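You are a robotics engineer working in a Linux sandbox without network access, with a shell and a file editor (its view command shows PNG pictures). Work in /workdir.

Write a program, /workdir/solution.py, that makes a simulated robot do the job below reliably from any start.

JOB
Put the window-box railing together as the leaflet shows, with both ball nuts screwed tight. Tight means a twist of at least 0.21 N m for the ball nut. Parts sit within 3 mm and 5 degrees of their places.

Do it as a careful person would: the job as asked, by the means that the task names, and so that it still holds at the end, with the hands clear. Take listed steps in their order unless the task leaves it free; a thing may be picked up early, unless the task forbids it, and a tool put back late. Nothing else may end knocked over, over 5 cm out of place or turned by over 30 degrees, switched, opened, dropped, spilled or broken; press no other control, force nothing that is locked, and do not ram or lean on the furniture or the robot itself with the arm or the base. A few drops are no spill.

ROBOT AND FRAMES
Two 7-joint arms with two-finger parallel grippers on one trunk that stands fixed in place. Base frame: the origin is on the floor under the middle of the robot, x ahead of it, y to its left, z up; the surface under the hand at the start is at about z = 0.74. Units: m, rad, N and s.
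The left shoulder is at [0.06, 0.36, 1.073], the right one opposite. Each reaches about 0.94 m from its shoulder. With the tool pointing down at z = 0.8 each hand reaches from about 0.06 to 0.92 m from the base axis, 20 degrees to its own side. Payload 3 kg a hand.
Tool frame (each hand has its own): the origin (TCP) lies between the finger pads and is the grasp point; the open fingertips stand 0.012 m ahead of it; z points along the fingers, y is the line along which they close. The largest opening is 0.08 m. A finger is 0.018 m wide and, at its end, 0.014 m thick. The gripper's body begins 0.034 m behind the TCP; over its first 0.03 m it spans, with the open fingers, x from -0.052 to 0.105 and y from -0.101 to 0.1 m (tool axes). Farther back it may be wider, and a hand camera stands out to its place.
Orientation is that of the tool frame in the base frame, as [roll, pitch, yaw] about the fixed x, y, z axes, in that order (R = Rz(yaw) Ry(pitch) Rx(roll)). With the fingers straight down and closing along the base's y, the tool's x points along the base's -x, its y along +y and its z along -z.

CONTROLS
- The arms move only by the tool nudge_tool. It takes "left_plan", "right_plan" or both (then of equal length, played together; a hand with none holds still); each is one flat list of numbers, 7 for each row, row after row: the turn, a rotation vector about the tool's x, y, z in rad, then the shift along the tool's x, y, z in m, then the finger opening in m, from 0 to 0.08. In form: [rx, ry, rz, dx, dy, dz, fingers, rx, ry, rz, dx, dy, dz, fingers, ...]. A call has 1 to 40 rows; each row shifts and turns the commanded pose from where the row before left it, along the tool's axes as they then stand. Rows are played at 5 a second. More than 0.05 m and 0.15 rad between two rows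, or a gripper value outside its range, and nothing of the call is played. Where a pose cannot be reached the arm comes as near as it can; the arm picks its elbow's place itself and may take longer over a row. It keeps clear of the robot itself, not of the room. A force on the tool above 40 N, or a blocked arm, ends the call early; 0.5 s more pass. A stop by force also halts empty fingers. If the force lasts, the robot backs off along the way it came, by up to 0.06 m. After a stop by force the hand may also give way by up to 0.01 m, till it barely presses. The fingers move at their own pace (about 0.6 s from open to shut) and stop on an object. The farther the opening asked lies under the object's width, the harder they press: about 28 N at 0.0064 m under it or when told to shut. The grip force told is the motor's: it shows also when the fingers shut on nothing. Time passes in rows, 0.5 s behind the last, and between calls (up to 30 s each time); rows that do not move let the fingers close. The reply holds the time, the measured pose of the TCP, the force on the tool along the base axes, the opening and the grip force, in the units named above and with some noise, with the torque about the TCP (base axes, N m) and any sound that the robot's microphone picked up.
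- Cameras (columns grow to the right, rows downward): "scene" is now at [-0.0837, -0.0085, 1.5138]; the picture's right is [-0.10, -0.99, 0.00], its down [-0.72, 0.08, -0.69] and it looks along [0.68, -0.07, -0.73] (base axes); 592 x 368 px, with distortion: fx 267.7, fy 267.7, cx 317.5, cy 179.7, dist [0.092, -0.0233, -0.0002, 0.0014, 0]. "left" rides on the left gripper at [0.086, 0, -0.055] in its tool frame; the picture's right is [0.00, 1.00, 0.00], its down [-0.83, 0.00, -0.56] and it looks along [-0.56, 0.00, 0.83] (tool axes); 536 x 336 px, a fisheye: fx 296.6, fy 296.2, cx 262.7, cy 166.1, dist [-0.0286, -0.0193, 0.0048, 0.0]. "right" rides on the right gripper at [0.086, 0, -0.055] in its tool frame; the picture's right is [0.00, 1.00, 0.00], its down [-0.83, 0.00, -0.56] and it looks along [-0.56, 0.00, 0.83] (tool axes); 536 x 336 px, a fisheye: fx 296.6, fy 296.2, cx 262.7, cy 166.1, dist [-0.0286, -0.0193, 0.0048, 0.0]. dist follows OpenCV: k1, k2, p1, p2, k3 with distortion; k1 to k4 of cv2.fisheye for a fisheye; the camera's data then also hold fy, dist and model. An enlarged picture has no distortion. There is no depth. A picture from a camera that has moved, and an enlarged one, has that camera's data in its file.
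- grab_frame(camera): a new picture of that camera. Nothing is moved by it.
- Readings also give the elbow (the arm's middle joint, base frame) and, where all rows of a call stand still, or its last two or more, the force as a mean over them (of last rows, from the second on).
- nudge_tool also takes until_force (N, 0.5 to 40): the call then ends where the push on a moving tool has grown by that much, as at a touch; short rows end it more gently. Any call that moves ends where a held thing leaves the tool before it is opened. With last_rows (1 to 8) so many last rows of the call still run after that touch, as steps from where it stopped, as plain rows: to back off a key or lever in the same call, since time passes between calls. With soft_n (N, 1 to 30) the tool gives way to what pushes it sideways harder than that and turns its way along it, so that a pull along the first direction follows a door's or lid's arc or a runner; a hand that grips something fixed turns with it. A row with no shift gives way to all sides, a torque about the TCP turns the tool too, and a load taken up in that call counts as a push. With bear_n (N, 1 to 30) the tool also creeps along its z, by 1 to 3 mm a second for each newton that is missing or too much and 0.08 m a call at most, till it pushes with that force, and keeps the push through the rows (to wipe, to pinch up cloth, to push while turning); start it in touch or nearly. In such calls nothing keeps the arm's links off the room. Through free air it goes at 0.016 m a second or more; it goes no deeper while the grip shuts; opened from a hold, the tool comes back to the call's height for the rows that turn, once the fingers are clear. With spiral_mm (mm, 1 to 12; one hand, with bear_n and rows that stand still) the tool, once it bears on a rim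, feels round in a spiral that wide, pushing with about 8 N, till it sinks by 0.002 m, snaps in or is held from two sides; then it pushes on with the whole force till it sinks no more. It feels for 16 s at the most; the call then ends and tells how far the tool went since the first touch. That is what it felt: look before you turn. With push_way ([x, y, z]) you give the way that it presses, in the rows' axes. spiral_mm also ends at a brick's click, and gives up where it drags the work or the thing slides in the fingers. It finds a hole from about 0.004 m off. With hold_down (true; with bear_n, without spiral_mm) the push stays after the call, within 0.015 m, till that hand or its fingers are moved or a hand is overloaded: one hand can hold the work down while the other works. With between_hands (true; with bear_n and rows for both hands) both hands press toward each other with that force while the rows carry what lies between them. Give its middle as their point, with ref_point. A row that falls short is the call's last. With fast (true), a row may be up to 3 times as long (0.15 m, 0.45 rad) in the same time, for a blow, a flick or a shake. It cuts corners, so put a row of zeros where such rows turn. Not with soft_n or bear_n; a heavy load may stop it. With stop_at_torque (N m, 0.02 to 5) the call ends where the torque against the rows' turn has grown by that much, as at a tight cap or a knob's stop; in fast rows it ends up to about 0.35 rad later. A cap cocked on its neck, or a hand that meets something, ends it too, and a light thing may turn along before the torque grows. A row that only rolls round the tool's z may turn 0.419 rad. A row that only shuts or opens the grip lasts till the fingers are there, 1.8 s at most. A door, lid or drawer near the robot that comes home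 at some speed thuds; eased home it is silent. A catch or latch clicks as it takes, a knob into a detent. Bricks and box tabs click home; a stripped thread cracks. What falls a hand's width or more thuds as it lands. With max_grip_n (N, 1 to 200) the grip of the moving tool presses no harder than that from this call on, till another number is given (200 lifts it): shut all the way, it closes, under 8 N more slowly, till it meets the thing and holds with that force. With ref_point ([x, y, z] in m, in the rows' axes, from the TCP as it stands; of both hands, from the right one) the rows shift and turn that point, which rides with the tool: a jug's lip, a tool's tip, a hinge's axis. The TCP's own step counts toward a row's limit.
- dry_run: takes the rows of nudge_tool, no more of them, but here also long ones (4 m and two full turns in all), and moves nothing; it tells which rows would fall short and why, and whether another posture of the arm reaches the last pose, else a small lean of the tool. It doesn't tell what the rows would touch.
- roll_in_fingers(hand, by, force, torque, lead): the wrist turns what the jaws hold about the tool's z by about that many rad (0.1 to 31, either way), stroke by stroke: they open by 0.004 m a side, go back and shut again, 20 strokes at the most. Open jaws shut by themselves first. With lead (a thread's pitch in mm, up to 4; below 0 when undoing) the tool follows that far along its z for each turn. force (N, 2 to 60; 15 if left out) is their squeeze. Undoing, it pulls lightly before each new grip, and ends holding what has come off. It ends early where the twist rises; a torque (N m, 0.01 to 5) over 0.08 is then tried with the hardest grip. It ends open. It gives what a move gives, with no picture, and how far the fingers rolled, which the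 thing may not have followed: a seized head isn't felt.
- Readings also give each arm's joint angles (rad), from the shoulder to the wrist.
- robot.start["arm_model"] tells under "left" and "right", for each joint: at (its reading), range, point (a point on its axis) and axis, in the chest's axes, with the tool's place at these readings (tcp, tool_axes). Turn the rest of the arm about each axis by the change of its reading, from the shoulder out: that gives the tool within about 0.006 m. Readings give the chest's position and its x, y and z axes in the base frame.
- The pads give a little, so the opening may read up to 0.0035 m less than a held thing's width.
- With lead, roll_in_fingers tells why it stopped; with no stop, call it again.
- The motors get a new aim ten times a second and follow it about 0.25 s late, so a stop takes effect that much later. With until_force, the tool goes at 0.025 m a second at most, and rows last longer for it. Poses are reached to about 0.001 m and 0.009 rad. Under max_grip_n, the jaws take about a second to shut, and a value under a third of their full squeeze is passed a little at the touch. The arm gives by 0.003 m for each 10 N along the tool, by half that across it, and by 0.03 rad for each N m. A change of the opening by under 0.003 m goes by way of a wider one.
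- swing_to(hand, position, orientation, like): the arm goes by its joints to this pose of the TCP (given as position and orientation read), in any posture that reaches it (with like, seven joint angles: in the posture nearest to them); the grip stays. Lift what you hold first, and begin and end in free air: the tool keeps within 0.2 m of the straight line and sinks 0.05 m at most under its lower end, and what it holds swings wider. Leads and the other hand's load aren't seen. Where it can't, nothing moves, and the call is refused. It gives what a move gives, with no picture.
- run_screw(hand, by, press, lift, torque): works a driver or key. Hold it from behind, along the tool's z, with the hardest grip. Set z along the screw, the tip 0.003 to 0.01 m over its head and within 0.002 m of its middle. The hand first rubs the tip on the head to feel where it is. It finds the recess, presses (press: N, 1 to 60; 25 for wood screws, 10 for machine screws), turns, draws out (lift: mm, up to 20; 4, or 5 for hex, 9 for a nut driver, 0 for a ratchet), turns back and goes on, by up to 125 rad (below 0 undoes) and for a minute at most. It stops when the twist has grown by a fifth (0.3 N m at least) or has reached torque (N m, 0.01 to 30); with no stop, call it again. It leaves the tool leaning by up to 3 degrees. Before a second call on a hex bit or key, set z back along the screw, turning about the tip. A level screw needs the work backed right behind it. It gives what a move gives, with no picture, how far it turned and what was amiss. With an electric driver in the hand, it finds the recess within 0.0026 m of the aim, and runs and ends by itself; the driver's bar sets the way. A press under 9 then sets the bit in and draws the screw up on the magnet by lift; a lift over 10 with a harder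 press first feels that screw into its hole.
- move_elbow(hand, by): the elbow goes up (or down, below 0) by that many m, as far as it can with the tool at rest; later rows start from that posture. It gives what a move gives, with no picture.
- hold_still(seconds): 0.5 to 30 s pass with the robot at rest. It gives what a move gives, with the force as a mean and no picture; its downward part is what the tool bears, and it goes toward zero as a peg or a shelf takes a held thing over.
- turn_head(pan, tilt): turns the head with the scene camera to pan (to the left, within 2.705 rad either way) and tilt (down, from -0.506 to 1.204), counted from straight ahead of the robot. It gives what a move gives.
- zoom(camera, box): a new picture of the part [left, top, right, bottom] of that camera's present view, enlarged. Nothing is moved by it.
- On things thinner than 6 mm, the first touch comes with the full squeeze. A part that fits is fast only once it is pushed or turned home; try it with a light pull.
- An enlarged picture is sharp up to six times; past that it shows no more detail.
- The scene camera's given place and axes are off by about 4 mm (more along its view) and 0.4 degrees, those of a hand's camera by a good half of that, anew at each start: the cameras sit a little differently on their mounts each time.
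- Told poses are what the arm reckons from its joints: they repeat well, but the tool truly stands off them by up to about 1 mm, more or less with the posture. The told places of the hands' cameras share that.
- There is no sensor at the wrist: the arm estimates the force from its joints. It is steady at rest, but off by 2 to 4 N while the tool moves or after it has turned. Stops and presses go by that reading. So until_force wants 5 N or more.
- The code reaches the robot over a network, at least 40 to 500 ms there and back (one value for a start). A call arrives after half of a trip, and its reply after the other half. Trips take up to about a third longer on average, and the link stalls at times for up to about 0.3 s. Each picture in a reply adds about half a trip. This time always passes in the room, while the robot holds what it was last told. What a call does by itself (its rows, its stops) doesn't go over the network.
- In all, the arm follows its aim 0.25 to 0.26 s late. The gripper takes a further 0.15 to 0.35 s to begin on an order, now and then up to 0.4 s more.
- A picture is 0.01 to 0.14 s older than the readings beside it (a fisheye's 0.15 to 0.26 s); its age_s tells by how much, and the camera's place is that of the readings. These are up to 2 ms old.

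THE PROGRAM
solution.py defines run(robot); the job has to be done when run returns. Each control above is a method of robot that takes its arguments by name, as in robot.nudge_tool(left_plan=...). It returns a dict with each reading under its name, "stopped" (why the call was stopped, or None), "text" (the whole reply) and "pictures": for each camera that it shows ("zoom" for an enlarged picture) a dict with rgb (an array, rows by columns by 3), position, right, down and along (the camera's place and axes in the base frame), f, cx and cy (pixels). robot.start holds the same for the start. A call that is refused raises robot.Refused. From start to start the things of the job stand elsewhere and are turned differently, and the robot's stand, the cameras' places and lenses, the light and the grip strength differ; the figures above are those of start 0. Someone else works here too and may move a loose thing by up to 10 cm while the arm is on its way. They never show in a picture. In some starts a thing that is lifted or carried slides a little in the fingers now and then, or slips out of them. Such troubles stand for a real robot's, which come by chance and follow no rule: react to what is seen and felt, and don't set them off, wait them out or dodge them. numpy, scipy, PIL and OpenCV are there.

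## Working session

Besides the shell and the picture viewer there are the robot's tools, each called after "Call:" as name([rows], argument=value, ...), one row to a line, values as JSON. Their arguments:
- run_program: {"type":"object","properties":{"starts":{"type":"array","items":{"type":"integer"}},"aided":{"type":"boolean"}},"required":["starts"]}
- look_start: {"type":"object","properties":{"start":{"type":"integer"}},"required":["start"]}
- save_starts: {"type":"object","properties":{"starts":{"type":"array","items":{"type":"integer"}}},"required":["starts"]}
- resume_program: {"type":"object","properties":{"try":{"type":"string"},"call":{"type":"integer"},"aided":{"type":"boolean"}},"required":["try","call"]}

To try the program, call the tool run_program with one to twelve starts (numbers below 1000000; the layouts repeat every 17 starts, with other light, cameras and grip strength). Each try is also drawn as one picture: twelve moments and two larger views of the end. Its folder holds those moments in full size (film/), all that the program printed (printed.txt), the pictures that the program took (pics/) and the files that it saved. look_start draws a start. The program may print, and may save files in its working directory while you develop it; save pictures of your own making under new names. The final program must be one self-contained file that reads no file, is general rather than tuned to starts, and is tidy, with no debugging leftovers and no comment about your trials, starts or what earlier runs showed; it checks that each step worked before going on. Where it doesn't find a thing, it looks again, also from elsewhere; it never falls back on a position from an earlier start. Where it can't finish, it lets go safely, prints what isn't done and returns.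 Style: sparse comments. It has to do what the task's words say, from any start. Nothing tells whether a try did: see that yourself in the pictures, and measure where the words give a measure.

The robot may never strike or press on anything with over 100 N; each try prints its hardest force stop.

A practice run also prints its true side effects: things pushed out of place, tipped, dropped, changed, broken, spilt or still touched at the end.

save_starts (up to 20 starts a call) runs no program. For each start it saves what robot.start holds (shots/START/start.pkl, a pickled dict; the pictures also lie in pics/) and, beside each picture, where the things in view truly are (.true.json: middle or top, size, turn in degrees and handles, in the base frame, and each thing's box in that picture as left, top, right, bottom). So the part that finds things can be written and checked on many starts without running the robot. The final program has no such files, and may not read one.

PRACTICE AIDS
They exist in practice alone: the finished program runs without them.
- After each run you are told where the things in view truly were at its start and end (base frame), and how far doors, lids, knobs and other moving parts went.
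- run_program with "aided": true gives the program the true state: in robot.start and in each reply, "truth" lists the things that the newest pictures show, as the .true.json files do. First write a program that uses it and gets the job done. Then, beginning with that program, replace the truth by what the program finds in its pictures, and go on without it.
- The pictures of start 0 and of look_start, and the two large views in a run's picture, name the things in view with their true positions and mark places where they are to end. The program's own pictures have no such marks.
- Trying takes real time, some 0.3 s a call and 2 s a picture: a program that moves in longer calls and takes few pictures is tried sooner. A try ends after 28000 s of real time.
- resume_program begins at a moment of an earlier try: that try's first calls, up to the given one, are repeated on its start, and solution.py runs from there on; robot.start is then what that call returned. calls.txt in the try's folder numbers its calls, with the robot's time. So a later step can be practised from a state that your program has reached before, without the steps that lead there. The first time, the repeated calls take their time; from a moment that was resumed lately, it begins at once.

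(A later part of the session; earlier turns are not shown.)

```bash
cd /workdir && sed -n 400,770p src/f_job.py
```

```text
            arm.set_fingers(0.04)
            arm.home_in(T)
        for i, by in enumerate((16, 16, 8, 5, 5, 5)):
            stopped = arm.call('roll_in_fingers', hand=arm.name, by=by, force=20, torque=TWIST, lead=1.25)['stopped']
            arm.opening = 0.046
            if stopped or i > 1:
                start = frame(T[:3, 3] - Z * 0.006, arm.pose[:3, :3]) @ frame(rot=-Z * 0.6)
                arm.home_in(start)
                arm.set_fingers(0, max_grip_n=200)
                stopped = arm.play([[0, 0, 0.05, 0, 0, 0, 0]] * 8, stop_at_torque=TWIST)['stopped']
                tight, gone = bool(stopped) and rotvec(inv(start) @ arm.pose)[2] < 0.3, arm.width < 0.02
                arm.set_fingers(0.046)
                if tight or gone:
                    break
        arm.move(arm.pose @ frame(-Z * 0.055))
        return tight

    def let_go(self, arm):
        """Opens the fingers a little and draws them back as far as there is room."""
        part = arm.held
        part.pose, arm.held = arm.pose @ arm.grip, None
        arm.set_fingers(arm.width + 0.011, max_grip_n=200)
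        boxes, dots = hand_boxes(arm.opening), self.obstacles(part)
        enough = min(0.004, gap(arm, arm.joints, boxes, dots) - 0.001)
        for back in (0.055, 0.04, 0.025):
            T = arm.pose @ frame(-Z * back)
            q = arm.solve(T, arm.joints)
            if q is None or path_gap(arm, [arm.joints, q], boxes, dots, enough) >= enough:
                arm.move(T)
                return

    def seated(self, arm, kind, y):
        """The part, if it shows at its place from where the hand is or from another side."""
        part = Thing(kind, self.place(kind, y))
        spread = (0.0005, 0.0005, 0.002, 0.01, 0.01, 0.02) if kind == 'picket' else (0.001, 0.001, 0.003, 0, 0, 0.05)
        for T in (arm.pose, *(arm.eye_pose(part.middle, 0.33, yaw, 0.1) for yaw in (0.25, -0.25))):
            if T is arm.pose or arm.solve(T) is not None:
                if T is not arm.pose:
                    self.travel(arm, T)
                view, = self.prepare([arm.look(part.corners, 0.01)])
                pose, support = refine([view], part.shape, part.pose, spread, 0.003)
                seen = Thing(kind, pose)
                if (support > 0.55 and clarity(view, seen) > 0.4 and abs(pose[2, 3] - part.pose[2, 3]) < 0.003
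                        and (LOOKS[kind][0] != 'brass' or likeness([view], seen) > 0.3)):
                    return seen
        return None

    def fit(self, move, y):
        arm, part = move.arm, move.part
        self.take(move)
        try:
            entry = self.insert(self.hang(move, y) if move.goal is None else move, y)
            if part.kind == 'ball nut':
                tight = self.screw(arm, entry)
            else:
                if 'collar' in part.kind:
                    self.lower(arm)
                self.let_go(arm)
        except Trouble as trouble:
            if arm.held or part.kind == 'ball nut' or norm((trouble.near - self.place(part.kind, y)[:3, 3])[:2]) > 0.04:
                raise
            self.free_hands()
        self.loose.remove(part)
        self.fitted[part.kind, y] = Thing(part.kind, self.place(part.kind, y))
        if part.kind == 'ball nut':
            self.find_base_again()
        self.confirm(arm, part.kind, y)
        if part.kind == 'ball nut' and not tight and (part.kind, y) in self.fitted:
            self.doubts.append('a ball nut may not be tight')

    def confirm(self, arm, kind, y):
        """Checks the part just fitted. One that shows neither there nor elsewhere is taken to be on, with a doubt."""
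        part = self.fitted.pop((kind, y))
        count = len(self.loose)
        seen = self.seated(arm, kind, y)
        if seen is None:
            self.look_round(part.middle)
            if any(other.kind == kind for other in self.loose[count:]):
                return
            self.doubts.append(f'a {kind} may not sit right')
        self.fitted[kind, y] = seen or part

    # ---- moving parts to where they can be taken

    def set_down(self, arm, goal):
        self.travel(arm, shifted(goal, Z * 0.05) @ inv(arm.grip))
        arm.home_in(shifted(goal, Z * 0.04) @ inv(arm.grip), arm.grip[:3, 3], 0.001)
        arm.move(shifted(goal, -Z * 0.003) @ inv(arm.grip), step=0.005, until_force=7)
        self.let_go(arm)

    def put_back(self, arm):
        """Sets what the hand holds down where it came from, a picket also in the rack, or else on what is below it."""
        part, dots, axis = arm.held, self.obstacles(arm.held), (arm.pose @ arm.grip)[:3, 2]
        slots = [Thing('picket', self.rack.pose @ frame((x, 0, SLOT_FLOOR)))
                 for x in SLOTS if self.rack and part.kind == 'picket']
        others = cloud([other for other in self.loose if other is not part])
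        goals = [arm.origin] + [T for slot in slots if slot.distance(others) > 0.005
                                for T in variants('picket', slot.pose)]
        move = Move(0, arm, inv(arm.grip), None, opening=arm.width + 0.019)
        moves = by_cost(move._replace(goal=T, cost=set_down_cost(move, T, dots) + norm((T - arm.origin)[:3, 3]))
                        for T in goals if T[:3, 2] @ axis > 0.4)
        try:
            if not moves:
                raise Trouble(f'there is no place for a {part.kind}')
            self.set_down(arm, moves[0].goal)
            part.pose = moves[0].goal
        except Trouble:
            if arm.held:
                arm.move(shifted(arm.pose, Z * (TABLE - arm.pose[2, 3])), step=0.005, until_force=7)
                self.let_go(arm)
            self.loose.remove(part)

    def free_spots(self, part, dots):
        """Poses on the bare table with room for the part and the fingers, the handiest first."""
        spots, long = [], part.shape.size > 0.1
        half = np.ptp(apply(resting(part.kind, KIT[part.kind].rests[0]), part.shape.corners), axis=0) / 2
        half = np.full(2, half.max() + 0.01) if part.fallen and not long else half[:2]
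        a, b = half + 0.015
        floor = np.mgrid[-a:a:0.004, -b:b:0.004, 0:1].reshape(3, -1).T
        box = np.array([[(*-half, 0), (*half, 0.05)]])
        yaws = (0, np.pi / 2, 0.8, -0.8) if long else (0,)
        for x, y, yaw in itertools.product(np.arange(-0.22, 0.2, 0.025), np.arange(-0.5, 0.7, 0.035), yaws):
            T = self.base.pose @ upright(x, y, yaw, 0)
            cells = ((apply(T, floor)[:, :2] - CORNER) / CELL).astype(int)
            if (cells >= 0).all() and (cells < CELLS).all() and self.bare[tuple(cells.T)].mean() > 0.9:
                room = box_gap(apply(inv(T), dots[::3]), box)
                crowd = sum(max(0, 0.12 - norm((other.middle - T[:3, 3])[:2]))
                            for other in self.loose if other is not part)
                if room > 0.025 and norm((T[:3, 3] - part.middle)[:2]) > 0.03:
                    way = 0.3 * norm((T[:3, 3] - part.middle)[:2]) + 3 * max(0, 0.085 - self.inland(T[:3, 3]))
                    spots.append((np.hypot(x + 0.15, 0.4 * y) + 3 * max(0, 0.05 - room) + 2 * crowd + way, T))
        return [T for _, T in sorted(spots, key=lambda spot: spot[0])]

    def easiest(self, moves, dots, *bounds):
        """As easiest, but a grasp that has been tried before counts as harder."""
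        def tries(T):
            return sum(norm(T[:3, 3] - old[:3, 3]) < 0.006 and norm(T[:3, :3] - old[:3, :3]) < 0.15
                       for old in self.grasps[-6:])

        moves = [move._replace(cost=move.cost + 0.3 * tries(move.source @ move.grasp)) for move in moves]
        return easiest(moves, dots, *bounds)

    def relay(self, moves, suits):
        """Makes one of the moves, ending on a free spot at a pose that suits; tells whether there was a way."""
        if not moves:
            return False
        part = moves[0].part
        dots = self.obstacles(part)
        moves = self.easiest(moves, dots, np.inf, 0.3)[:4]
        turns = 2 if part.shape.size > 0.1 else 8 if part.fallen else 4
        for spot in self.free_spots(part, dots)[:40] if moves else ():
            ends = [move._replace(goal=spot @ frame(rot=Z * 2 * np.pi * k / turns) @ move.goal)
                    for move in moves for k in range(turns)]
            for move in by_cost(end._replace(cost=end.cost + set_down_cost(end, end.goal, dots)) for end in ends)[:3]:
                skew = 0 if part.fallen else yaw_of(inv(move.source) @ part.pose)
                there = Thing(part.kind, move.goal @ frame(rot=Z * skew))
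                if move.cost < moves[0].cost + 0.9 and suits(there):
                    self.carry(move, there)
                    return True
        return False

    def carry(self, move, there):
        fallen = move.part.fallen
        self.take(move)
        self.set_down(move.arm, move.goal)
        move.part.pose = there.pose
        if fallen:
            self.loose.remove(move.part)
            self.look_round(there.middle)

    def can_shift(self, things, way):
        """Whether the first of the things, with the others on it, can go that way over the table and meet nothing."""
        for other in self.things(things):
            gaps = [box_gap(apply(inv(things[0].pose), cloud([other]) - t * way), things[0].shape.boxes)
                    for t in np.linspace(0, 1, 9)]
            if min(gaps) < min(0.012, gaps[0] - 0.001):
                return False
        return min(self.inland(corner + way) for corner in things[0].corners[::5]) > 0.04

    def drag(self, part):
        """Draws a picket or the rail out to where the fingers can close on it; tells whether there was a way."""
        if part.shape.size < 0.1 or part.corners[:, 2].max() > TABLE + 0.025:
            return False
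        dots = self.obstacles(part)
        high = dots[dots[:, 2] > TABLE + 0.03]
        ways = sorted((way for way in DRAGS if self.can_shift([part], way)),
                      key=lambda way: 0.1 * norm(way) - min(0.135, norm(high - part.middle - way, axis=1).min()))
        for way in ways[:3]:
            moves = dragging_moves(self.arms, part, way, dots)
            if moves and easiest(shifting_moves(self.arms, Thing(part.kind, shifted(part.pose, way))), dots):
                self.draw(moves[0], way)
                self.loose.remove(part)
                self.look_round(part.middle + way)
                return True
        return False

    def draw(self, move, way):
        arm = move.arm
        self.travel(arm, overlook(arm, move.source @ move.grasp))
        arm.set_fingers(DRAG_OPENING)
        T = self.aim(move) @ move.grasp
        arm.home_in(T @ frame(-Z * 0.025), within=0.001)
        arm.move(shifted(T, Z * 0.004), shifted(T, -Z * 0.005), step=0.004, until_force=7)
        arm.move(shifted(arm.pose, -Z * 0.003), shifted(arm.pose, way - Z * 0.003), step=0.005)
        arm.go(shifted(arm.pose, Z * 0.03), step=0.01)

    def railing_before(self, kind):
        """The things that stay put, with the railing as it will stand when the kind's turn comes."""
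        kinds = list(KIT)[:list(KIT).index(kind)]
        return cloud([thing for thing in self.things() if thing.kind not in KIT]
                     + [Thing(other, self.place(other, y)) for other in kinds for y in KIT[other].places])

    def handy(self, part):
        """Whether the part can be taken easily when its turn comes."""
        limit = 0.15 if part.kind == 'ball nut' else 0.5
        moves = [move for move in shifting_moves(self.arms, part) if move.cost < limit]
        return bool(easiest(moves, self.railing_before(part.kind), 0.8))

    def bring_forward(self, part, suits):
        """Stands the part up or moves it to a better spot; tells whether there was a way."""
        if part.fallen == (part.kind == 'picket'):
            return self.relay(shifting_moves(self.arms, part), suits) or self.drag(part)
        if part.kind == 'picket':
            return False
        dots = self.obstacles(part)
        return (self.relay(righting_moves(self.arms, part), lambda there: True)
                or self.relay(shifting_moves(self.arms, part),
                              lambda there: easiest(righting_moves(self.arms, there), dots, 1.5)))

    def make_reachable(self, parts, suits):
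        """Moves one of the parts, or else a neighbour that may be in the hand's way."""
        if any(self.bring_forward(part, suits) for part in parts):
            return True
        pairs = [(other.distance(cloud([part])), other, part) for part in parts for other in self.loose
                 if other not in parts and other.kind != 'picket']
        return any(self.bring_forward(other, lambda there: there.distance(cloud([part])) > 0.11 and self.handy(there))
                   for distance, other, part in sorted(pairs, key=lambda pair: pair[0]) if distance < 0.1)

    def clear_the_way(self):
        """Moves forward one of the parts that the pickets would shut in; tells whether it did."""
        parts = [part for part in self.loose if part.kind != 'picket' and (part.fallen or not self.handy(part))]
        return self.make_reachable(parts, self.handy)

    def slider(self, way):
        """The arm that can best slide the railing that way by its middle picket, if there is room."""
        if ('picket', 0.0) not in self.fitted or not self.can_shift(self.railing(), way):
            return None
        others, T = self.things(self.railing()), self.base.pose @ HANDLE
        poses = [T @ frame(-Z * 0.055), T, shifted(T, way), shifted(T, way) @ frame(-Z * 0.055)]
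        boxes, dots = hand_boxes(HANDLE_OPENING), cloud(others)
        moves = by_cost(Move(path_cost(arm, poses, boxes, dots), arm, T, None) for arm in self.arms)
        return moves[0].arm if moves else None

    def slide(self, arm, way):
        T = self.base.pose @ HANDLE
        arm.opening = HANDLE_OPENING
        self.travel(arm, T @ frame(-Z * 0.055))
        arm.home_in(T @ frame(-Z * 0.03), within=0.001)
        arm.move(T, step=0.01, until_force=8)
        arm.set_fingers(0, max_grip_n=200)
        start = arm.pose
        if abs(arm.width - KIT['picket'].width) < 0.004:
            arm.move(shifted(start, way), step=0.005, until_force=30)
        self.shift_railing(frame((arm.pose - start)[:3, 3] * (1, 1, 0)))
        arm.set_fingers(HANDLE_OPENING)
        arm.move(arm.pose @ frame(-Z * 0.055))
        self.find_base_again()

    def open_up(self, parts):
        """Slides the railing away from a part that it shuts in; tells whether there was a way."""
        best, limit = None, np.inf
        for way in np.array(SLIDES):
            arm = self.slider(way)
            self.shift_railing(frame(way))
            for part in parts if arm else ():
                for move in easiest(shifting_moves(self.arms, part), self.obstacles(part), limit - 0.1)[:1]:
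                    best, limit = (arm, way), move.cost
            self.shift_railing(frame(-way))
        if best:
            self.home = self.base.middle if self.home is None else self.home
            self.slide(*best)
        return bool(best)

    def slide_home(self):
        if self.home is not None:
            way = (self.home - self.base.middle) * (1, 1, 0)
            arm = self.slider(way)
            if arm:
                self.home = None
                self.slide(arm, way)

    # ---- the steps

    def advance(self, kind, y):
        """Makes one move towards having a part of the kind at the place y."""
        parts = [part for part in self.loose if part.kind == kind]
        if not parts:
            raise Trouble(f'a {kind} is not to be found', near=self.base.middle)
        if kind == 'picket' and y == HOLES[0] and self.clear_the_way():
            return
        puts = ways_to_fit(self.arms, kind, self.place(kind, y, 'entry'), cloud(self.things(parts)))
        best = []
        for part in parts:
            limit = best[0].cost if best else np.inf
            best = self.easiest(fitting_moves(puts, part), self.obstacles(part), limit) or best
        if best:
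            self.fit(best[0], y)
        elif not (self.make_reachable(parts, lambda there: easiest(fitting_moves(puts, there), self.obstacles(), 1.5))
                  or self.open_up(parts)):
            raise Trouble(f'no {kind} can be reached', near=parts[0].middle)

    def free_hands(self):
        for arm in self.arms:
            if arm.held:
                self.put_back(arm)
            if arm.opening < 0.005:
                arm.set_fingers(0.05, max_grip_n=200)

    def recover(self, trouble):
        """Forgets what may have been moved, and looks for it."""
        held = next((arm.held for arm in self.arms if arm.held), None)
        self.free_hands()
        near, doubted = trouble.near, [trouble.part, held]
        if near is None:
            self.find_base_again()
            near = (held or self.base).middle
        elif trouble.spot is None and trouble.part.racked:
            doubted += [part for part in self.loose if part.racked]
        self.loose = [part for part in self.loose if part not in doubted
                      and (part.kind == 'rail' or part.distance((*near[:2], TABLE)) > 0.045)]
        self.look_round(near)

    def complete(self, kind, y):
        trouble, met = None, []
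        for _ in range(PATIENCE):
            try:
                if trouble:
                    self.recover(trouble)
                trouble = None
                if (kind, y) in self.fitted:
                    return self.slide_home()
                self.advance(kind, y)
            except Trouble as latest:
                trouble = latest
                met.append(str(trouble))
                if met.count(met[-1]) > 5:
                    break
        raise trouble or Trouble(f'a {kind} does not get to its place')

    def assemble(self):
        self.survey()
        for kind in KIT:
            for y in KIT[kind].places:
                self.complete(kind, y)

    def finish(self):
        self.free_hands()
        for arm in self.arms:
            self.park(arm)


def run(robot):
    job = Job(robot)
    for stage in (job.assemble, job.finish):
        try:
            stage()
        except (Trouble, robot.Refused) as trouble:
            print('Stopped:', trouble)
    undone = [kind for kind in KIT for y in KIT[kind].places if (kind, y) not in job.fitted]
    notes = [f'{undone.count(kind)} x {kind} not fitted' for kind in KIT if kind in undone] + job.doubts
    print('Not done: ' + '; '.join(notes) if notes else 'The railing is assembled.')
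```

```bash
cd /workdir && cat src/e_plan.py src/b_parts.py; cat mk.py
```

```text
# ---------------------------------------------------------------- planning

PALM = np.array([[(-0.021, -0.102, -0.1), (0.021, 0.102, -0.034)], [(-0.032, -0.09, -0.1), (0.032, 0.09, -0.07)],
                 [(-0.053, -0.018, -0.09), (-0.02, 0.018, -0.046)], [(0.02, -0.015, -0.095), (0.094, 0.015, -0.049)],
                 [(0.02, -0.015, -0.085), (0.106, 0.015, -0.06)], [(-0.048, 0, -0.15), (0.03, 0.092, -0.1)],
                 [(-0.01, -0.102, -0.125), (0.01, 0, -0.1)]])
PALM_CORNERS = np.array([corner for box in PALM for corner in itertools.product(*box.T)])
TIPS = np.array([(-0.009, 0, 0.012), (0.009, 0, 0.012)])
LEANS = [0, 0.15, -0.15, 0.3, -0.3, 0.42, -0.42, 0.55, -0.55, -0.7, -0.85]
SLANT, PADS, MOST_DROP, PEEK, DRAG_OPENING = -1.2, 0.007, 0.06, 0.06, 0.05

# source and goal are the part's poses as the grasp sees them; grasp is the tool's pose in that frame.
Move = namedtuple('Move', 'cost arm grasp goal part source opening', defaults=(None, None, None))


def hand_boxes(opening, load=None):
    """Boxes round the hand, its fingers and what it holds, in the tool's frame."""
    w = opening / 2
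    finger = np.array([[(-0.009, w, -0.007), (0.009, w + 0.0145, 0.012)],
                       [(-0.01, w + 0.005, -0.02), (0.01, w + 0.021, -0.007)],
                       [(-0.0105, w + 0.005, -0.036), (0.0105, w + 0.027, -0.02)]])
    boxes = [PALM, finger, np.sort(finger * (1, -1, 1), axis=1)]
    if load is not None:
        for piece in np.array_split(load[np.argsort(load[:, np.argmax(np.ptp(load, axis=0))])], 4):
            boxes.append([[piece.min(0), piece.max(0)]])
    return np.concatenate(boxes)


def cloud(things):
    return np.vstack([np.zeros((0, 3))] + [apply(thing.pose, thing.shape.dots) for thing in things])


def gap(arm, q, boxes, dots):
    """The arm's least distance from the dots and the table at the joint angles q, exact up to 0.04 m."""
    T, capsules = arm.links(q)
    P = apply(inv(T), dots)
    P = P[((P > boxes.min((0, 1)) - 0.04) & (P < boxes.max((0, 1)) + 0.04)).all(1)]
    least = min(box_gap(P, boxes), apply(T, PALM_CORNERS)[:, 2].min() - TABLE - 0.002)
    for a, b, radius in capsules:
        P = dots[dots[:, 2] > min(a[2], b[2]) - radius - 0.05] - a
        along = np.clip(P @ (b - a) / ((b - a) @ (b - a)), 0, 1)
        least = min(least, norm(P - along[:, None] * (b - a), axis=1).min(initial=1) - radius - 0.01,
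                    min(a[2], b[2]) - radius - TABLE)
    return least


def path_gap(arm, postures, boxes, dots, enough=0.0):
    """The least gap on the way through the postures, or the first one found under enough."""
    least = 1
    for a, b in zip(postures, postures[1:]):
        length = norm(arm.forward(a)[0][:3, 3] - arm.forward(b)[0][:3, 3]) + 0.15 * np.abs(a - b).max()
        for t in np.linspace(0, 1, int(length / 0.025) + 2):
            least = min(least, gap(arm, a + t * (b - a), boxes, dots))
            if least < enough:
                return least
    return least


def postures_for(arm, poses, near=None):
    """Joint angles for the poses, if one leads smoothly to the next."""
    postures = [near]
    for T in poses:
        q = arm.solve(T, postures[-1])
        if q is None or (postures[-1] is not None and np.abs(q - postures[-1]).max() > 2):
            return None
        postures.append(q)
    return postures[1:]


def path_cost(arm, poses, boxes, dots):
    """What speaks against taking the hand through the poses; infinite where it can't be done."""
    postures = postures_for(arm, poses)
    least = path_gap(arm, postures, boxes, dots, 0.0028) if postures else 0
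    if least < 0.0028:
        return np.inf
    q, across = postures[0], -arm.side * poses[0][1, 3]
    return (40 * max(0, 0.014 - least) + 0.03 * (q[6] - arm.limits[6].mean()) ** 2 + 1.5 * max(0, 0.95 - q[3])
            + max(0, across - 0.1))


def raised(grasp, rests):
    """The grasp drawn up till the fingertips clear the table in each of the part's rests."""
    for rest in rests:
        grasp = shifted(grasp, rest[2, :3] * max(0, TABLE + 0.002 - apply(rest @ grasp, TIPS)[:, 2].min()))
    return grasp


def grasp_for(kind, lean, side=1, rests=(upright(0, 0),)):
    """A grasp that closes along the part's x."""
    return raised(hand_pose(Z * KIT[kind].hold, side * np.pi / 2, lean) @ frame(-Z * 0.004), rests)


def variants(kind, T):
    return [T @ frame(rot=Z * 2 * np.pi * k / KIT[kind].turns) for k in range(KIT[kind].turns)]


def overlook(arm, T):
    """The tool pose T drawn back along the fingers till it is above the work, or a little where that is too far."""
    high = T @ frame(Z * max((1.0 - T[2, 3]) * T[2, 2] ** 2, 0.09) / T[2, 2])
    return high if arm.solve(high) is not None else T @ frame(-Z * PEEK)


def slanted(grasp, share=1.0):
    """The grasp turned about the pads towards a slant at which the hand can pass down beside a post."""
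    turn = share * (SLANT - np.arctan2(grasp[1, 2], -grasp[2, 2]))
    return frame(Z * PADS, X * turn) @ frame(-Z * PADS) @ grasp


def lift_for(move):
    if move.goal is None:
        return PICKET_LENGTH + 0.02
    return 0.05 if move.part.racked else 0.015


def by_cost(moves):
    return sorted((move for move in moves if move.cost < np.inf), key=lambda move: move.cost)


def fittings(arm, kind, entry, grasp, dots):
    """Ways to put a part on, given its pose at the entry. A view across the railing is the best."""
    kit, moves = KIT[kind], []
    for T in variants(kind, entry):
        deep = shifted(T, -Z * kit.depth)
        poses = [deep @ grasp, shifted(T, Z * 0.025) @ grasp]
        if 'collar' in kind:
            if T[0, 1] > 0.5:
                continue
            low = shifted(T, Z * (kit.seat + MOST_DROP - kit.entry))
            poses = [low @ slanted(grasp)] + [deep @ slanted(grasp, share) for share in (1, 0.5)] + poses
        cost = path_cost(arm, poses, hand_boxes(kit.width + 0.01), dots)
        moves.append(Move(cost + 0.15 * abs(T[1, 1]), arm, grasp, T))
    return by_cost(moves)


def ways_to_fit(arms, kind, entry, dots):
    """The easiest of them for each arm and lean. The rail and the nuts want an upright hand."""
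    return [move._replace(cost=move.cost + 1.5 * abs(lean) + 0.1 * arm.parked)
            for arm in arms for lean in (LEANS[:1] if kind in ('rail', 'ball nut') else LEANS[:-1])
            for move in fittings(arm, kind, entry, grasp_for(kind, lean), dots)[:1]]


def fitting_moves(puts, part):
    """Moves that take a part straight to its place. A fallen picket is taken by either end, to hang upright."""
    if not part.fallen:
        return [move._replace(part=part, source=source, opening=KIT[part.kind].width)
                for move in puts for source in variants(part.kind, part.pose)]
    arms = {move.arm for move in puts if part.kind == 'picket'}
    ends = [(part.pose, part.tilt), (part.pose @ frame(Z * PICKET_LENGTH, Y * np.pi), np.pi - part.tilt)]
    floor = Z * (RACK_TOP + 0.002) * (part.corners[:, 2].min() > TABLE + RACK_TOP / 2)
    return [Move(1.5 * abs(lean) + 0.1 * arm.parked, arm,
                 grasp_for('picket', lean - side * tilt, side, [shifted(source, -floor)]),
                 None, part, source, KIT['picket'].width)
            for arm in arms for source, tilt in ends for side in (1, -1) for lean in LEANS[:5]]


def shifting_moves(arms, part):
    """Moves that leave a part as it rests, with the goal at the origin. The fingers may turn it or push it aside."""
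    kit, corners, moves = KIT[part.kind], part.corners, []
    rest = resting(part.kind, min(kit.rests, key=lambda tilt: abs(tilt - part.tilt)))
    middle = part.middle if part.fallen else apply(part.pose, Z * kit.hold)
    length = np.ptp(part.shape.corners[:, 2]) * part.fallen
    for turn, along, aside in itertools.product(np.arange(24) * np.pi / 12, {0, 0.2, -0.2}, (0, 0.017, -0.017)):
        yaw, skew = yaw_of(part.pose) + np.pi / 2 + turn, wrap(turn, np.pi / 2)
        point, across = middle + along * length * part.pose[:3, 2], hand_pose(middle, yaw)[:3, 1]
        width = 2 * np.abs((corners - point) @ across - aside).max()
        if width <= OPEN - 0.01 and (length or not along):
            source = shifted(part.spun(skew), across * ((point - middle) @ across + aside))
            for lean in LEANS[:1] if part.kind == 'rail' else LEANS:
                grasp = inv(source) @ hand_pose(point + across * aside, yaw, lean) @ frame(-Z * 0.004)
                grasp = raised(grasp, (source, shifted(rest, Z * TABLE)))
                cost = (1.5 * abs(lean) + 3 * abs(along)
                        + 55 * min(abs(width - kit.width), 0.01) + 10 * max(0, width - kit.width))
                moves += [Move(cost + 0.1 * arm.parked, arm, grasp, rest, part, source, width) for arm in arms]
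    return moves


def righting_moves(arms, part):
    """Moves that tip a fallen part towards upright, with the goal at the origin."""
    rest, moves = resting(part.kind, max(KIT[part.kind].rights, part.tilt - 1.5)), []
    sources = [T for T in variants(part.kind, part.pose) if abs(T[2, 0]) < 0.2 and T[2, 1] > -0.2]
    for arm, source, side, lean in itertools.product(arms, sources, (1, -1), LEANS):
        grasp = grasp_for(part.kind, lean - side * part.tilt, side, (source, shifted(rest, Z * TABLE)))
        drop = max(0, 0.006 - apply(rest @ grasp, PALM_CORNERS)[:, 2].min())
        if drop < 0.008:
            moves.append(Move(abs(lean) + 30 * drop + 0.1 * arm.parked, arm, grasp, shifted(rest, Z * drop),
                              part, source, KIT[part.kind].width))
    return moves


def dragging_moves(arms, part, way, dots):
    """Moves that lay both fingertips on a long part and draw it over the table."""
    axis = part.pose[:3, np.argmax(np.ptp(part.shape.corners, axis=0))]
    top, moves = part.middle + Z * (part.corners[:, 2].max() - part.middle[2]), []
    for arm, turn, lean in itertools.product(arms, (0, np.pi), LEANS):
        T = hand_pose(top, np.arctan2(-axis[0], axis[1]) + turn, lean)
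        T = shifted(T, top - min(apply(T, TIPS), key=lambda tip: tip[2]))
        poses = [overlook(arm, T), T, shifted(T, way), shifted(T, way + Z * 0.03)]
        cost = abs(lean) + path_cost(arm, poses, hand_boxes(DRAG_OPENING), dots)
        moves.append(Move(cost, arm, inv(part.pose) @ T, None, part, part.pose))
    return by_cost(moves)


def easiest(moves, dots, limit=np.inf, slack=0.0):
    """The moves whose picks can be made at a cost within the slack of the best, with the fingers' opening."""
    found = []
    for move in by_cost(moves):
        T = move.source @ move.grasp
        if move.cost < limit and postures_for(move.arm, [T, shifted(T, Z * lift_for(move))]):
            over = overlook(move.arm, T)
            for spare, penalty in ((0.02, 0), (0.01, 0.1)):
                opening = min(move.opening + spare, OPEN)
                cost = path_cost(move.arm, [T, over], hand_boxes(opening), dots)
                if move.cost + cost < limit and norm((over - T)[:3, 3]) < PEEK + 0.01:
                    way_out = way_up(move.arm, over, move.arm.solve(over), 1.04, hand_boxes(opening), dots)
                    cost += 0.6 if way_out else np.inf
                if move.cost + cost + penalty < limit:
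                    found.append(move._replace(cost=move.cost + cost + penalty, opening=opening))
                    limit = min(limit, found[-1].cost + slack)
                    if cost < 0.3:
                        break
    return [move for move in by_cost(found) if move.cost <= limit]


def set_down_cost(move, goal, dots):
    T = goal @ move.grasp
    return path_cost(move.arm, [shifted(T, Z * 0.04), T, T @ frame(-Z * 0.055)],
                     hand_boxes(move.opening - 0.008), dots)


def way_up(arm, T, q, height, boxes, dots):
    """A pose with the hand at the height, straight away from T through free air, and its joint angles."""
    if height <= T[2, 3] + 0.003:
        return T, q
    inward = (arm.points[0] - T[:3, 3]) * (1, 1, 0)
    inward /= norm(inward)
    enough = min(0.004, gap(arm, q, boxes, dots) - 0.001)
    for way in (Z, T[:3, 2] / T[2, 2], Z + 0.3 * inward, Z + 0.6 * inward, Z + inward):
        poses = [shifted(T, way * t * (height - T[2, 3])) for t in (0.5, 1)]
        postures = postures_for(arm, poses, q)
        if postures and path_gap(arm, [q] + postures, boxes, dots, enough) >= enough:
            return poses[1], postures[1]
    return None


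def high_route(arm, T, q, boxes, dots):
    """Rises as far as needed, swings over and comes down to T: the swing's first pose, last pose and posture."""
    for room, height in itertools.product((0.025, 0.008), (0, 1.0, 1.04, 1.08, 1.13, 1.18, 1.23, 1.28)):
        start = way_up(arm, arm.pose, arm.joints, height, boxes, dots)
        end = way_up(arm, T, q, height, boxes, dots)
        if start and end and path_gap(arm, [start[1], end[1]], boxes, dots, room) >= room:
            return start[0], *end
    return None


def low_route(arm, T, q, boxes, dots, inland):
    """Poses that keep a load low, round a corner if need be. They rise just before T, far from the table's edges."""
    here, there = arm.pose[:3, 3], T[:3, 3]
    corners = np.array([corner for box in boxes for corner in itertools.product(*box.T)])
    turns = [arm.pose[:3, :3], T[:3, :3], (frame(rot=Z * (np.pi - yaw_of(T))) @ T)[:3, :3]]
    last, last_room = (*there, 1), np.clip(gap(arm, q, boxes, dots) - 0.001, 0.005, 0.012)

    @functools.cache
    def posture(node):
        return arm.solve(frame(node[:3], turns[node[3]]))

    @functools.cache
    def leg(start, end):
        a, b, room = posture(start), posture(end), last_room if end == last else 0.012
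        if a is None or b is None or gap(arm, b, boxes, dots) < room:
            return None
        poses = [frame((1 - t) * np.array(start[:3]) + t * np.array(end[:3]), arm.forward(a + t * (b - a))[0][:3, :3])
                 for t in np.linspace(0, 1, int(np.abs(a - b).max() / 0.4) + 2)[1:]]
        postures = min(apply(U, corners)[:, 2].min() for U in poses) > TABLE + 0.015 and postures_for(arm, poses, a)
        return poses if postures and path_gap(arm, [a] + postures, boxes, dots, room) >= room else None

    spots = [here, there] + [there + r * np.array([np.cos(a), np.sin(a), 0])
                             for r in (0.06, 0.085, 0.11, 0.14, 0.2) for a in np.arange(12) * np.pi / 6]
    bends = [here] + [here - X * ahead for ahead in (0.07, 0.14, 0.21, 0.28) if inland(here - X * ahead) > 0.07]
    routes, clearance = [], apply(arm.pose, corners)[:, 2].min() - TABLE
    for height, risk in ((0.035, 0.2), (0.075, 0.25), (0.11, 0.33), (0.2, 0.75), (0.3, 0.95)):
        start = way_up(arm, arm.pose, arm.joints, here[2] + height - clearance, boxes, dots)
        for spot, bend, turn in itertools.product(spots, bends, (1, 2)) if start else ():
            first, z = (*start[0][:3, 3], 0), start[0][2, 3]
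            cost = (norm((spot - there)[:2]) + risk * (norm((spot - bend)[:2]) + norm(bend - here) + 0.1)
                    + 0.01 * turn + 2 * np.clip(spot[0] - there[0], 0, 0.07) + 2 * max(0, 0.15 - inland(spot)))
            rest = [(*spot[:2], z, turn), (*spot[:2], max(z, there[2]), turn), last]
            routes += [(cost, [first] + rest)] if bend is here else [
                (cost + 0.01 + 2 * max(0, 0.12 - inland(bend)), [first, (*bend[:2], z, k)] + rest) for k in (turn, 0)]
    for _, nodes in sorted(routes):
        legs = [(a, b) for a, b in zip(nodes, nodes[1:]) if a != b]
        if all(leg(*ends) for ends in legs[::-1]):
            return [frame(nodes[0][:3], turns[0])] + [U for ends in legs for U in leg(*ends)][:-1] + [T]
    return None


def retreat(arm, boxes, dots):
    """A pose a little farther up, on the way that leaves the hand the most room."""
    inward = (arm.points[0] - arm.pose[:3, 3]) * (1, 1, 0)
    ways = [Z, Z - arm.pose[:3, 2], Z + inward / norm(inward), 0.3 * Z - arm.pose[:3, 2]]
    ways = [0.1 * way / norm(way) for way in ways]
    return shifted(arm.pose, max(ways, key=lambda way: min(
        0.02, *(box_gap(apply(inv(shifted(arm.pose, t * way)), dots), boxes) for t in (0.1, 0.25, 0.5, 0.75, 1)))))


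# ---------------------------------------------------------------- the kit, each part standing on z = 0

HOLES = [0.056 * k for k in range(-2, 3)]
POSTS = [-0.175, 0.175]
TUBE_TOP, POST_TOP, STUD_TOP, HOLE_FLOOR = 0.0455, 0.1755, 0.205, 0.009
PICKET_LENGTH, RAIL_HEIGHT = 0.205, 0.014
PICKET_TOP, RAIL_TOP = HOLE_FLOOR + PICKET_LENGTH, POST_TOP + RAIL_HEIGHT
SLOTS, SLOT_FLOOR, RACK_TOP = [0.052 * k for k in range(-2, 3)], 0.006, 0.04


def collar_shape(half, wall, top, height, hole):
    return Shape([bar(half, 0, wall, 0.0014) + square(top, height, 0.0014)], [square(hole, height, 0.0004)])


def base_shape():
    solids = [[(x, y, z + 0.0255) for y in (-0.1995, 0.1995) for x, z, _ in square((0.0195, 0.02), 0, 0.0014)]]
    for y in POSTS:
        solids += [bar((0.06, 0.0198), 0, 0.0053, at=(0, y)),
                   bar(0.0125, TUBE_TOP, POST_TOP - 0.0025, 0.0012, (0, y)) + square(0.01, POST_TOP, 0.0006, (0, y)),
                   turned([(0.004, POST_TOP), (0.004, STUD_TOP - 0.001), (0.003, STUD_TOP)], (0, y))]
    return Shape(solids, [square(0.0062, TUBE_TOP, at=(0, y)) for y in HOLES])


SHAPES = {
    'base': base_shape(),
    'rack': Shape([bar((0.1347, 0.0425), 0, RACK_TOP)], [square(0.0067, RACK_TOP, at=(x, 0)) for x in SLOTS]),
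    'leaflet': Shape([[(x, y, z) for y in (-0.21, 0.21) for x, z in ((0, 0), (0.155, 0.257), (0.16, 0))]],
                     spacing=0.02),
    'picket': Shape([bar(0.0027, 0, PICKET_LENGTH, 0.0002) + bar(0.006, 0.007, PICKET_LENGTH - 0.007, 0.0003)]),
    'rail': Shape([bar((0.0147, 0.195), 0, RAIL_HEIGHT - 0.001, 0.001) + square((0.0137, 0.194), RAIL_HEIGHT, 0.0005)],
                  [square(0.0067, RAIL_HEIGHT, at=(0, y)) for y in HOLES]
                  + [circle(0.0046, RAIL_HEIGHT, (0, y)) for y in POSTS]),
    'post collar': collar_shape(0.0194, 0.0114, 0.0158, 0.0187, 0.013),
    'picket collar': collar_shape(0.013, 0.0102, 0.0095, 0.0168, 0.0065),
    'finial': Shape([bar(0.011, 0, 0.026, 0.0009) + square(0.0065, 0.03, 0.0009),
                     turned([(0.005, 0.031), (0.0102, 0.0358), (0.011, 0.0412), (0.0073, 0.05), (0.0023, 0.0555)])],
                    [square(0.011, 0.026, 0.0009)]),
    'ball nut': Shape([turned([(0.0118, 0), (0.0118, 0.008)]),
                       turned([(0.01, 0.009), (0.0159, 0.016), (0.0159, 0.0254), (0.0131, 0.0313), (0.0103, 0.0347),
                               (0.005, 0.0372)])]),
}


# places: along the base; seat: height of the part's foot when home; entry: height at which it meets the work;
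# depth: how far it is pushed on from above; hold: height of the pads on the part; turns: in how many ways it fits;
# rests: the tilts at which it may lie on the table; rights: a tilt from which it falls upright.
Kind = namedtuple('Kind', 'places seat entry depth hold width turns rests rights')
LYING, FLAT = (0, np.pi / 2), (0, np.pi / 2, 2.05, np.pi)
KIT = {
    'post collar': Kind(POSTS, TUBE_TOP, STUD_TOP, 0.0425, 0.006, 0.0388, 4, FLAT, 0.6),
    'picket': Kind(HOLES, HOLE_FLOOR, TUBE_TOP, TUBE_TOP - HOLE_FLOOR, PICKET_LENGTH - 0.019, 0.012, 4, LYING[1:], 0),
    'picket collar': Kind(HOLES, TUBE_TOP, PICKET_TOP, 0.0425, 0.006, 0.026, 4, FLAT, 0.6),
    'rail': Kind([0.0], POST_TOP, PICKET_TOP, PICKET_TOP - POST_TOP, 0.0135, 0.03, 2, (0,), 0),
    'ball nut': Kind(POSTS, RAIL_TOP, STUD_TOP, 0.008, 0.02, 0.032, 8, (0, 1.35), 0.15),
    'finial': Kind(HOLES, RAIL_TOP, PICKET_TOP, PICKET_TOP - RAIL_TOP, 0.022, 0.022, 4, LYING, 0.17),
}


class Thing:
    def __init__(self, kind, pose):
        self.kind, self.shape, self.pose = kind, SHAPES[kind], pose

    @property
    def corners(self):
        return apply(self.pose, self.shape.corners)

    @property
    def middle(self):
        return apply(self.pose, self.shape.bounds[0].mean(0))

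    @property
    def tilt(self):
        return np.arccos(np.clip(self.pose[2, 2], -1, 1))

    @property
    def fallen(self):
        return self.tilt > 0.5

    @property
    def racked(self):
        return self.kind == 'picket' and not self.fallen

    def distance(self, P):
        return box_gap(apply(inv(self.pose), np.atleast_2d(P)), self.shape.bounds)

    def spun(self, angle):
        """The pose turned about the vertical through the middle."""
        return frame(self.middle, Z * angle) @ frame(-self.middle) @ self.pose


def resting(kind, tilt):
    """The pose of a part that is tilted about its x axis and lies centred on z = 0."""
    thing = Thing(kind, frame(rot=X * tilt))
    return shifted(thing.pose, -np.r_[thing.middle[:2], thing.corners[:, 2].min()])
import sys, glob, base64
s = ''.join(open(f).read() for f in sorted(glob.glob('/workdir/src/*.py')))
if 'final' not in sys.argv:
    s += open('/workdir/dbg.py').read()
    for a in sys.argv[1:]:
        s += f"\nRESUME = {base64.b64encode(open(a, 'rb').read())!r}\n" if a.endswith('.state') else open(a).read()
open('/workdir/solution.py', 'w').write(s); compile(s, 'solution.py', 'exec')
```

```bash
cd /workdir && cat t73.py off2.py; grep -c . o1.txt; grep TROUBLE o1.txt; cat dbg.py | head -120
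```

```text
from off2 import *
rng = np.random.default_rng(int(sys.argv[1])); KIND = sys.argv[3] if len(sys.argv) > 3 else 'picket'
states = []
for d in sorted(glob.glob('runs/041_*')):
    for f in sorted(glob.glob(d + '/s*.state')):
        job = restore(f)
        have = [k for k, _ in job.fitted]
        if KIND == 'picket' and have.count('picket') == 4 and any(p.racked for p in job.loose) or KIND == 'rail' and have.count('picket collar') == 5 and 'rail' not in have: states.append(f); break
for trial in range(int(sys.argv[2])):
    f = states[rng.integers(len(states))]; job = restore(f); job.table = table_cells(job.bare, job.base.pose[:2, 3]); job.shore = cv2.distanceTransform(job.table.astype(np.uint8), cv2.DIST_L2, 3) * CELL
    part = next(p for p in job.loose if p.kind == KIND); dots = job.obstacles(part)
    while True:
        yaw = rng.uniform(-1.57, 1.57) if rng.random() < 0.5 else rng.normal(0, 0.15)
        part.pose = job.base.pose @ upright(rng.uniform(-0.16, 0.14), rng.uniform(-0.25, 0.42 if KIND == 'picket' else 0.15), yaw, 0) @ resting(KIND, KIT[KIND].rests[0])
        if part.distance(dots) > 0.001 and min(job.inland(c) for c in part.corners) > 0.01: break
    where = f"{f.split('/')[1][-2:]} {(part.middle - job.base.middle)[:2].round(3)} yaw {np.degrees(yaw):.0f}:"; out = []; t0 = time.time()
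    def fit_(move, y): out.append(f'fit {move.cost:.1f}'); job.loose.remove(move.part); job.fitted[move.part.kind, y] = Thing(move.part.kind, job.place(move.part.kind, y))
    def carry(move, there): out.append(f'carry {move.part.kind}'); move.part.pose = there.pose
    def slide(arm, way): out.append(f'slide {way[:2]}'); job.shift_railing(frame(way))
    def draw(move, way): out.append(f'draw {move.part.kind} {way[:2].round(2)}'); job.again = Thing(move.part.kind, shifted(move.part.pose, way))
    job.fit, job.carry, job.slide, job.draw, job.look_round = fit_, carry, slide, draw, lambda near: job.loose.append(job.again)
    y = next(y for y in KIT[KIND].places if (KIND, y) not in job.fitted)
    try:
        while (KIND, y) not in job.fitted and len(out) < 12: job.advance(KIND, y)
    except Trouble as e: out.append(f'TROUBLE {e}')
    print(where, '; '.join(out), f'{time.time() - t0:.0f}s', flush=True)
from off import *
import zlib
np.set_printoptions(suppress=True, linewidth=200)
def restore(path):
    st = pickle.loads(zlib.decompress(open(path, 'rb').read())); job = Job.__new__(Job); job.robot = None; job.arms = []; job.home = None; job.__dict__.update(st['rest'])
    for d in st['arms']:
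        a = Arm.__new__(Arm); a.__dict__.update(d); a.robot = None; a.held = None; job.arms.append(a)
    th = lambda t: t and Thing(*t)
    job.base, job.rack, job.leaflet = th(st['base']), th(st['rack']), th(st['leaflet']); job.loose = [th(t) for t in st['loose']]
    job.fitted = {k: th(t) for k, t in st['fitted'].items()}; job.bare = st['bare'] * 1.0
    job.grasps, job.doubts = [], []
    if getattr(job, 'table', None) is None: job.table = np.ones(CELLS, bool)
    job.shore = cv2.distanceTransform(job.table.astype(np.uint8), cv2.DIST_L2, 3) * CELL
    return job
64
68 [ 0.125 -0.041] yaw 3: TROUBLE no picket can be reached 3s
71 [0.092 0.091] yaw -1: TROUBLE no picket can be reached 7s
68 [ 0.091 -0.061] yaw -8: TROUBLE no picket can be reached 4s
68 [ 0.058 -0.005] yaw 13: carry picket collar; TROUBLE no picket can be reached 13s
64 [ 0.082 -0.071] yaw 14: TROUBLE no picket can be reached 7s
66 [0.136 0.022] yaw -1: TROUBLE no picket can be reached 3s
66 [ 0.132 -0.136] yaw -27: carry finial; TROUBLE no picket can be reached 8s
69 [ 0.129 -0.073] yaw -38: carry picket collar; TROUBLE no picket can be reached 8s
68 [ 0.102 -0.068] yaw 5: TROUBLE no picket can be reached 4s
66 [ 0.046 -0.023] yaw -5: TROUBLE no picket can be reached 6s
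66 [0.099 0.023] yaw 12: TROUBLE no picket can be reached 3s
66 [ 0.071 -0.058] yaw 10: TROUBLE no picket can be reached 6s
68 [ 0.137 -0.026] yaw 3: TROUBLE no picket can be reached 3s
66 [0.133 0.042] yaw -12: TROUBLE no picket can be reached 2s
64 [0.092 0.064] yaw 5: TROUBLE no picket can be reached 7s

# ======== development only
import pickle as _pk, time as _tm, base64 as _b64, traceback as _tb, zlib as _zl
np.set_printoptions(suppress=True, linewidth=200)
_log = open('log.txt', 'w'); _S = dict(n=0, calls=0, t=0, views=[], truth=None)
def LOG(*a): print(*a, file=_log, flush=True)
def _p(T): return np.round(np.r_[T[:3, 3] * 1000, rotvec(T) * 1000], 1).tolist()
class _Robot:
    def __init__(s, r): s._r = r; s.start = r.start; s.Refused = r.Refused
    def __getattr__(s, name):
        f = getattr(s._r, name)
        def g(**k):
            _S['calls'] += 1
            try: rep = f(**k)
            except s.Refused as e: LOG(f"  #{_S['calls']} {name} REFUSED {e}"); raise
            if rep.get('truth'): _S['truth'] = rep['truth']
            if name in ('zoom', 'hold_still', 'turn_head'): return rep
            h = k.get('hand') or ('left' if 'left_plan' in k else 'right'); _S['t'] = rep['time_s']
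            skip = ('time_s', 'left_', 'right_', 'chest', 'head pan', 'left joints', 'right joints')
            extra = [l for l in rep['text'].split('\n') if not l.startswith(skip)]
            rows = len(k.get(h + '_plan', [])) // 7; opts = {a: b for a, b in k.items() if not a.endswith('_plan') and a not in ('hand', 'position', 'orientation', 'like')}
            LOG(f"  #{_S['calls']} {rep['time_s']} {name[:5]} {h[0]} {rows or ''} {opts or ''} p{rep[h + '_position']} w{rep[h + '_width']} F{rep[h + '_wrist_force']} M{rep[h + '_wrist_torque']} q{np.round(rep[h + '_joint angles'], 1)[2:].tolist()}", extra or '')
            if rep['stopped']: LOG('     STOPPED', rep['stopped'])
            return rep
        return g
def _flush():
    for v in _S['views']:
        if v.dirty:
            im = (255 * (v.rgb / 255.) ** 0.7).astype(np.uint8)
            for uv in v.drawn:
                for u in uv: cv2.circle(im, tuple((u * 16).astype(int).tolist()), 10, (255, 0, 0), -1, cv2.LINE_AA, 4)
            cv2.imwrite(v.name + '.jpg', im[..., ::-1]); v.dirty = False
    _S['views'] = _S['views'][-3:]
_look = Arm.look
def _dbg_look(self, points, margin=0.01):
    _flush(); v = _look(self, points, margin); _S['n'] += 1
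    if _S['truth']:
        c = np.mean(np.atleast_2d(points), axis=0); tt = _S['truth']; tt = tt['things'] if isinstance(tt, dict) else tt
        if 'survey' not in __import__('sys')._getframe(1).f_code.co_name: LOG('     truth', [(t['name'], t['centre'], t['yaw'], t['tilt']) for t in tt if norm((np.array(t['centre']) - c)[:2]) < 0.03 and (t['name'] != 'picket' or len(tt) < 4 or 1)])
    import sys; v.name = f"v{_S['n']:03d}_{sys._getframe(1).f_code.co_name}"; v.drawn = []; v.dirty = True; _S['views'].append(v)
    _pk.dump(dict(png=cv2.imencode('.png', v.rgb)[1], f=v.f, cx=v.centre[0] + 0.5, cy=v.centre[1] + 0.5, position=v.told[:3, 3], right=v.told[:3, 0], down=v.told[:3, 1], along=v.told[:3, 2],
                  tool=v.tool, pose=self.pose, mount=self.mount, width=self.width, hand=self.name, q=self.joints, grip=self.grip, held=self.held and self.held.kind,
                  things=[(t.kind, t.pose) for t in _S['job'].things()], truth=_S['truth']), open(v.name + '.pkl', 'wb'))
    return v
Arm.look = _dbg_look
_refine = refine
def refine(views, shape, T, spread, reach=0.002, axes=np.eye(4)):
    U, s = _refine(views, shape, T, spread, reach, axes)
    import sys; who = sys._getframe(1).f_code.co_name; who = who if who[0] != '<' else sys._getframe(2).f_code.co_name
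    if len(views) <= 2 and all(hasattr(v, 'name') and 'survey' not in v.name for v in views):
        kind = [k for k in SHAPES if SHAPES[k] is shape][0]
        for v in views: v.drawn.append(v.lines(shape, U, 5 / v.scale(apply(U, shape.corners)))[1]); v.dirty = True
        LOG(f'     fit {views[0].name} {who} {kind} d{_p(inv(axes) @ inv(T) @ U @ axes)} s {s:.2f}' + (f' like {likeness(views, Thing(kind, U)):.2f}' if kind in KIT else '') + f' cl {clarity(views[0], Thing(kind, U)):.2f}')
    return U, s
def _th(t): return f'{t.kind} {np.round(t.middle, 4)} yaw {np.degrees(yaw_of(t.pose)):.0f} tilt {np.degrees(t.tilt):.0f}'
def _trace(name):
    f = getattr(Job, name)
    def g(self, *a, **k):
        if name == 'advance': _state(self)
        def mv(x):
            T = x.source @ x.grasp; U = None if x.goal is None else x.goal @ x.grasp
            return f'{_th(x.part)} {x.arm.name} cost {x.cost:.2f} open {x.opening:.3f} hand yaw {np.degrees(yaw_of(T)):.0f} z {T[:3, 2].round(2)}' + ('' if U is None else f' > yaw {np.degrees(yaw_of(U)):.0f} z {U[:3, 2].round(2)} at {np.round(x.goal[:3, 3], 3)}')
        d = [mv(x) if isinstance(x, Move) else _th(x) if isinstance(x, Thing) else x for x in a if isinstance(x, (Move, str, float, Thing))] if name not in ('insert', 'hang', 'set_down', 'put_back', 'draw') else ''
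        (name == 'is_gone' or LOG(name, *d)); t = _tm.process_time(); before = list(self.loose)
        if name == 'slide': _N.append(f'slide{a[1].round(2)};')
        if name == 'draw': _N.append(f'draw{a[1].round(2)};')
        if name in ('carry', 'hang') and a[0].part.fallen: _N.append(f"{name}:{a[0].part.kind}(fallen);")
        try: r = f(self, *a, **k)
        except Trouble as e:
            if name in ('advance', 'survey'):
                LOG('TROUBLE', e); _N.append(f"#{_S['calls']}:{e};"); _T.append(str(e))
                if len(_T) >= 4 and len(set(_T[-4:])) == 1 and 'slipped' not in _T[-1] or sum(t.startswith('no ') or 'be found' in t for t in _T) > (2 if RESUME else 4): raise SystemError('repeats')
            raise
        if name == 'inspect': LOG('   ->', round(r[0], 2), _th(r[1]), r[1].pose[:3, 2].round(2))
        if name == 'is_gone' and r: LOG('   -> GONE'); _N.append(f'gone:{a[1].kind};')
        if name == 'seated': LOG('   ->', r and _th(r))
        if name == 'find_base_again': LOG('  ', _th(self.base))
        if name == 'survey': LOG('  mounts', [_p(a.mount) for a in self.arms])
        if name in ('survey', 'look_round'):
            LOG('  missing', self.missing())
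            for th in self.things() if name == 'survey' else [t for t in self.loose if t not in before]: LOG('  ', _th(th))
        return r
    setattr(Job, name, g)
_N = []; _T = []
for _n in ('survey', 'look_round', 'take', 'insert', 'seated', 'set_down', 'advance', 'carry', 'put_back', 'hang', 'inspect', 'screw', 'lower', 'recover', 'find_base_again', 'is_gone', 'slide', 'find_rail', 'draw'): _trace(_n)
_let_go = Job.let_go
def _dbg_let_go(self, arm):
    T, kind = arm.pose, arm.held.kind; _let_go(self, arm); d = norm((arm.pose - T)[:3, 3])
    if d < 0.048: LOG('SHORT BACK', round(d, 3)); _N.append(f"#{_S['calls']}:back {d:.3f} {kind};")
Job.let_go = _dbg_let_go
def _state(job):
    arms = [{k: v for k, v in a.__dict__.items() if k not in ('robot', 'held')} for a in job.arms]
    for a in arms: a['lens'] = {k: (np.zeros(v.shape, np.uint8) if k == 'rgb' else v) for k, v in a['lens'].items()}
    th = lambda t: t and (t.kind, t.pose)
    rest = {k: v for k, v in job.__dict__.items() if k not in ('robot', 'arms', 'base', 'rack', 'leaflet', 'loose', 'fitted', 'bare', 'survey', 'shore')}
    st = dict(arms=arms, base=th(job.base), rack=th(job.rack), leaflet=th(job.leaflet), loose=[th(t) for t in job.loose], fitted={k: th(t) for k, t in job.fitted.items()}, bare=job.bare > 0.5, calls=_S['calls'], n=_S['n'], rest=rest)
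    open(f"s{_S['calls']:04d}.state", 'wb').write(_zl.compress(_pk.dumps(st))); LOG(f"STATE {_S['calls']} rss {__import__('resource').getrusage(0).ru_maxrss >> 10}")
def _restore(robot, blob):
    st = _pk.loads(_zl.decompress(blob)); job = Job.__new__(Job); job.robot = robot; job.arms = []; job.grasps, job.doubts, job.table, job.home = [], [], np.ones(CELLS, bool), None; job.__dict__.update(st['rest'])
    for d in st['arms']:
        a = Arm.__new__(Arm); a.__dict__.update(d); a.robot = robot; a.held = a.origin = None; job.arms.append(a)
    th = lambda t: t and Thing(*t)
    job.base, job.rack, job.leaflet = th(st['base']), th(st['rack']), th(st['leaflet']); job.loose = [th(t) for t in st['loose']]
    job.fitted = {k: th(t) for k, t in st['fitted'].items()}; job.bare = st['bare'] * 1.0; _S['calls'], _S['n'] = st['calls'], st['n']
    job.survey = lambda: None; job.shore = cv2.distanceTransform(job.table.astype(np.uint8), cv2.DIST_L2, 3) * CELL
    return job
_init = Job.__init__
def _dbg_init(self, robot):
    if RESUME: self.__dict__.update(_restore(robot, _b64.b64decode(RESUME)).__dict__)
    else: _init(self, robot)
    _S['job'] = self
Job.__init__ = _dbg_init
_run = run
RESUME = None
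def run(robot):
    t = _tm.time()
    try: _run(_Robot(robot))
    except Exception: LOG(_tb.format_exc()); print(_tb.format_exc()[-160:])
    _flush(); print(*_N, f"calls {_S['calls']} pictures {_S['n']} sim {_S['t']} real {_tm.time() - t:.0f} cpu {_tm.process_time():.0f} rss {__import__('resource').getrusage(0).ru_maxrss >> 10}")
_move = Arm.move
```

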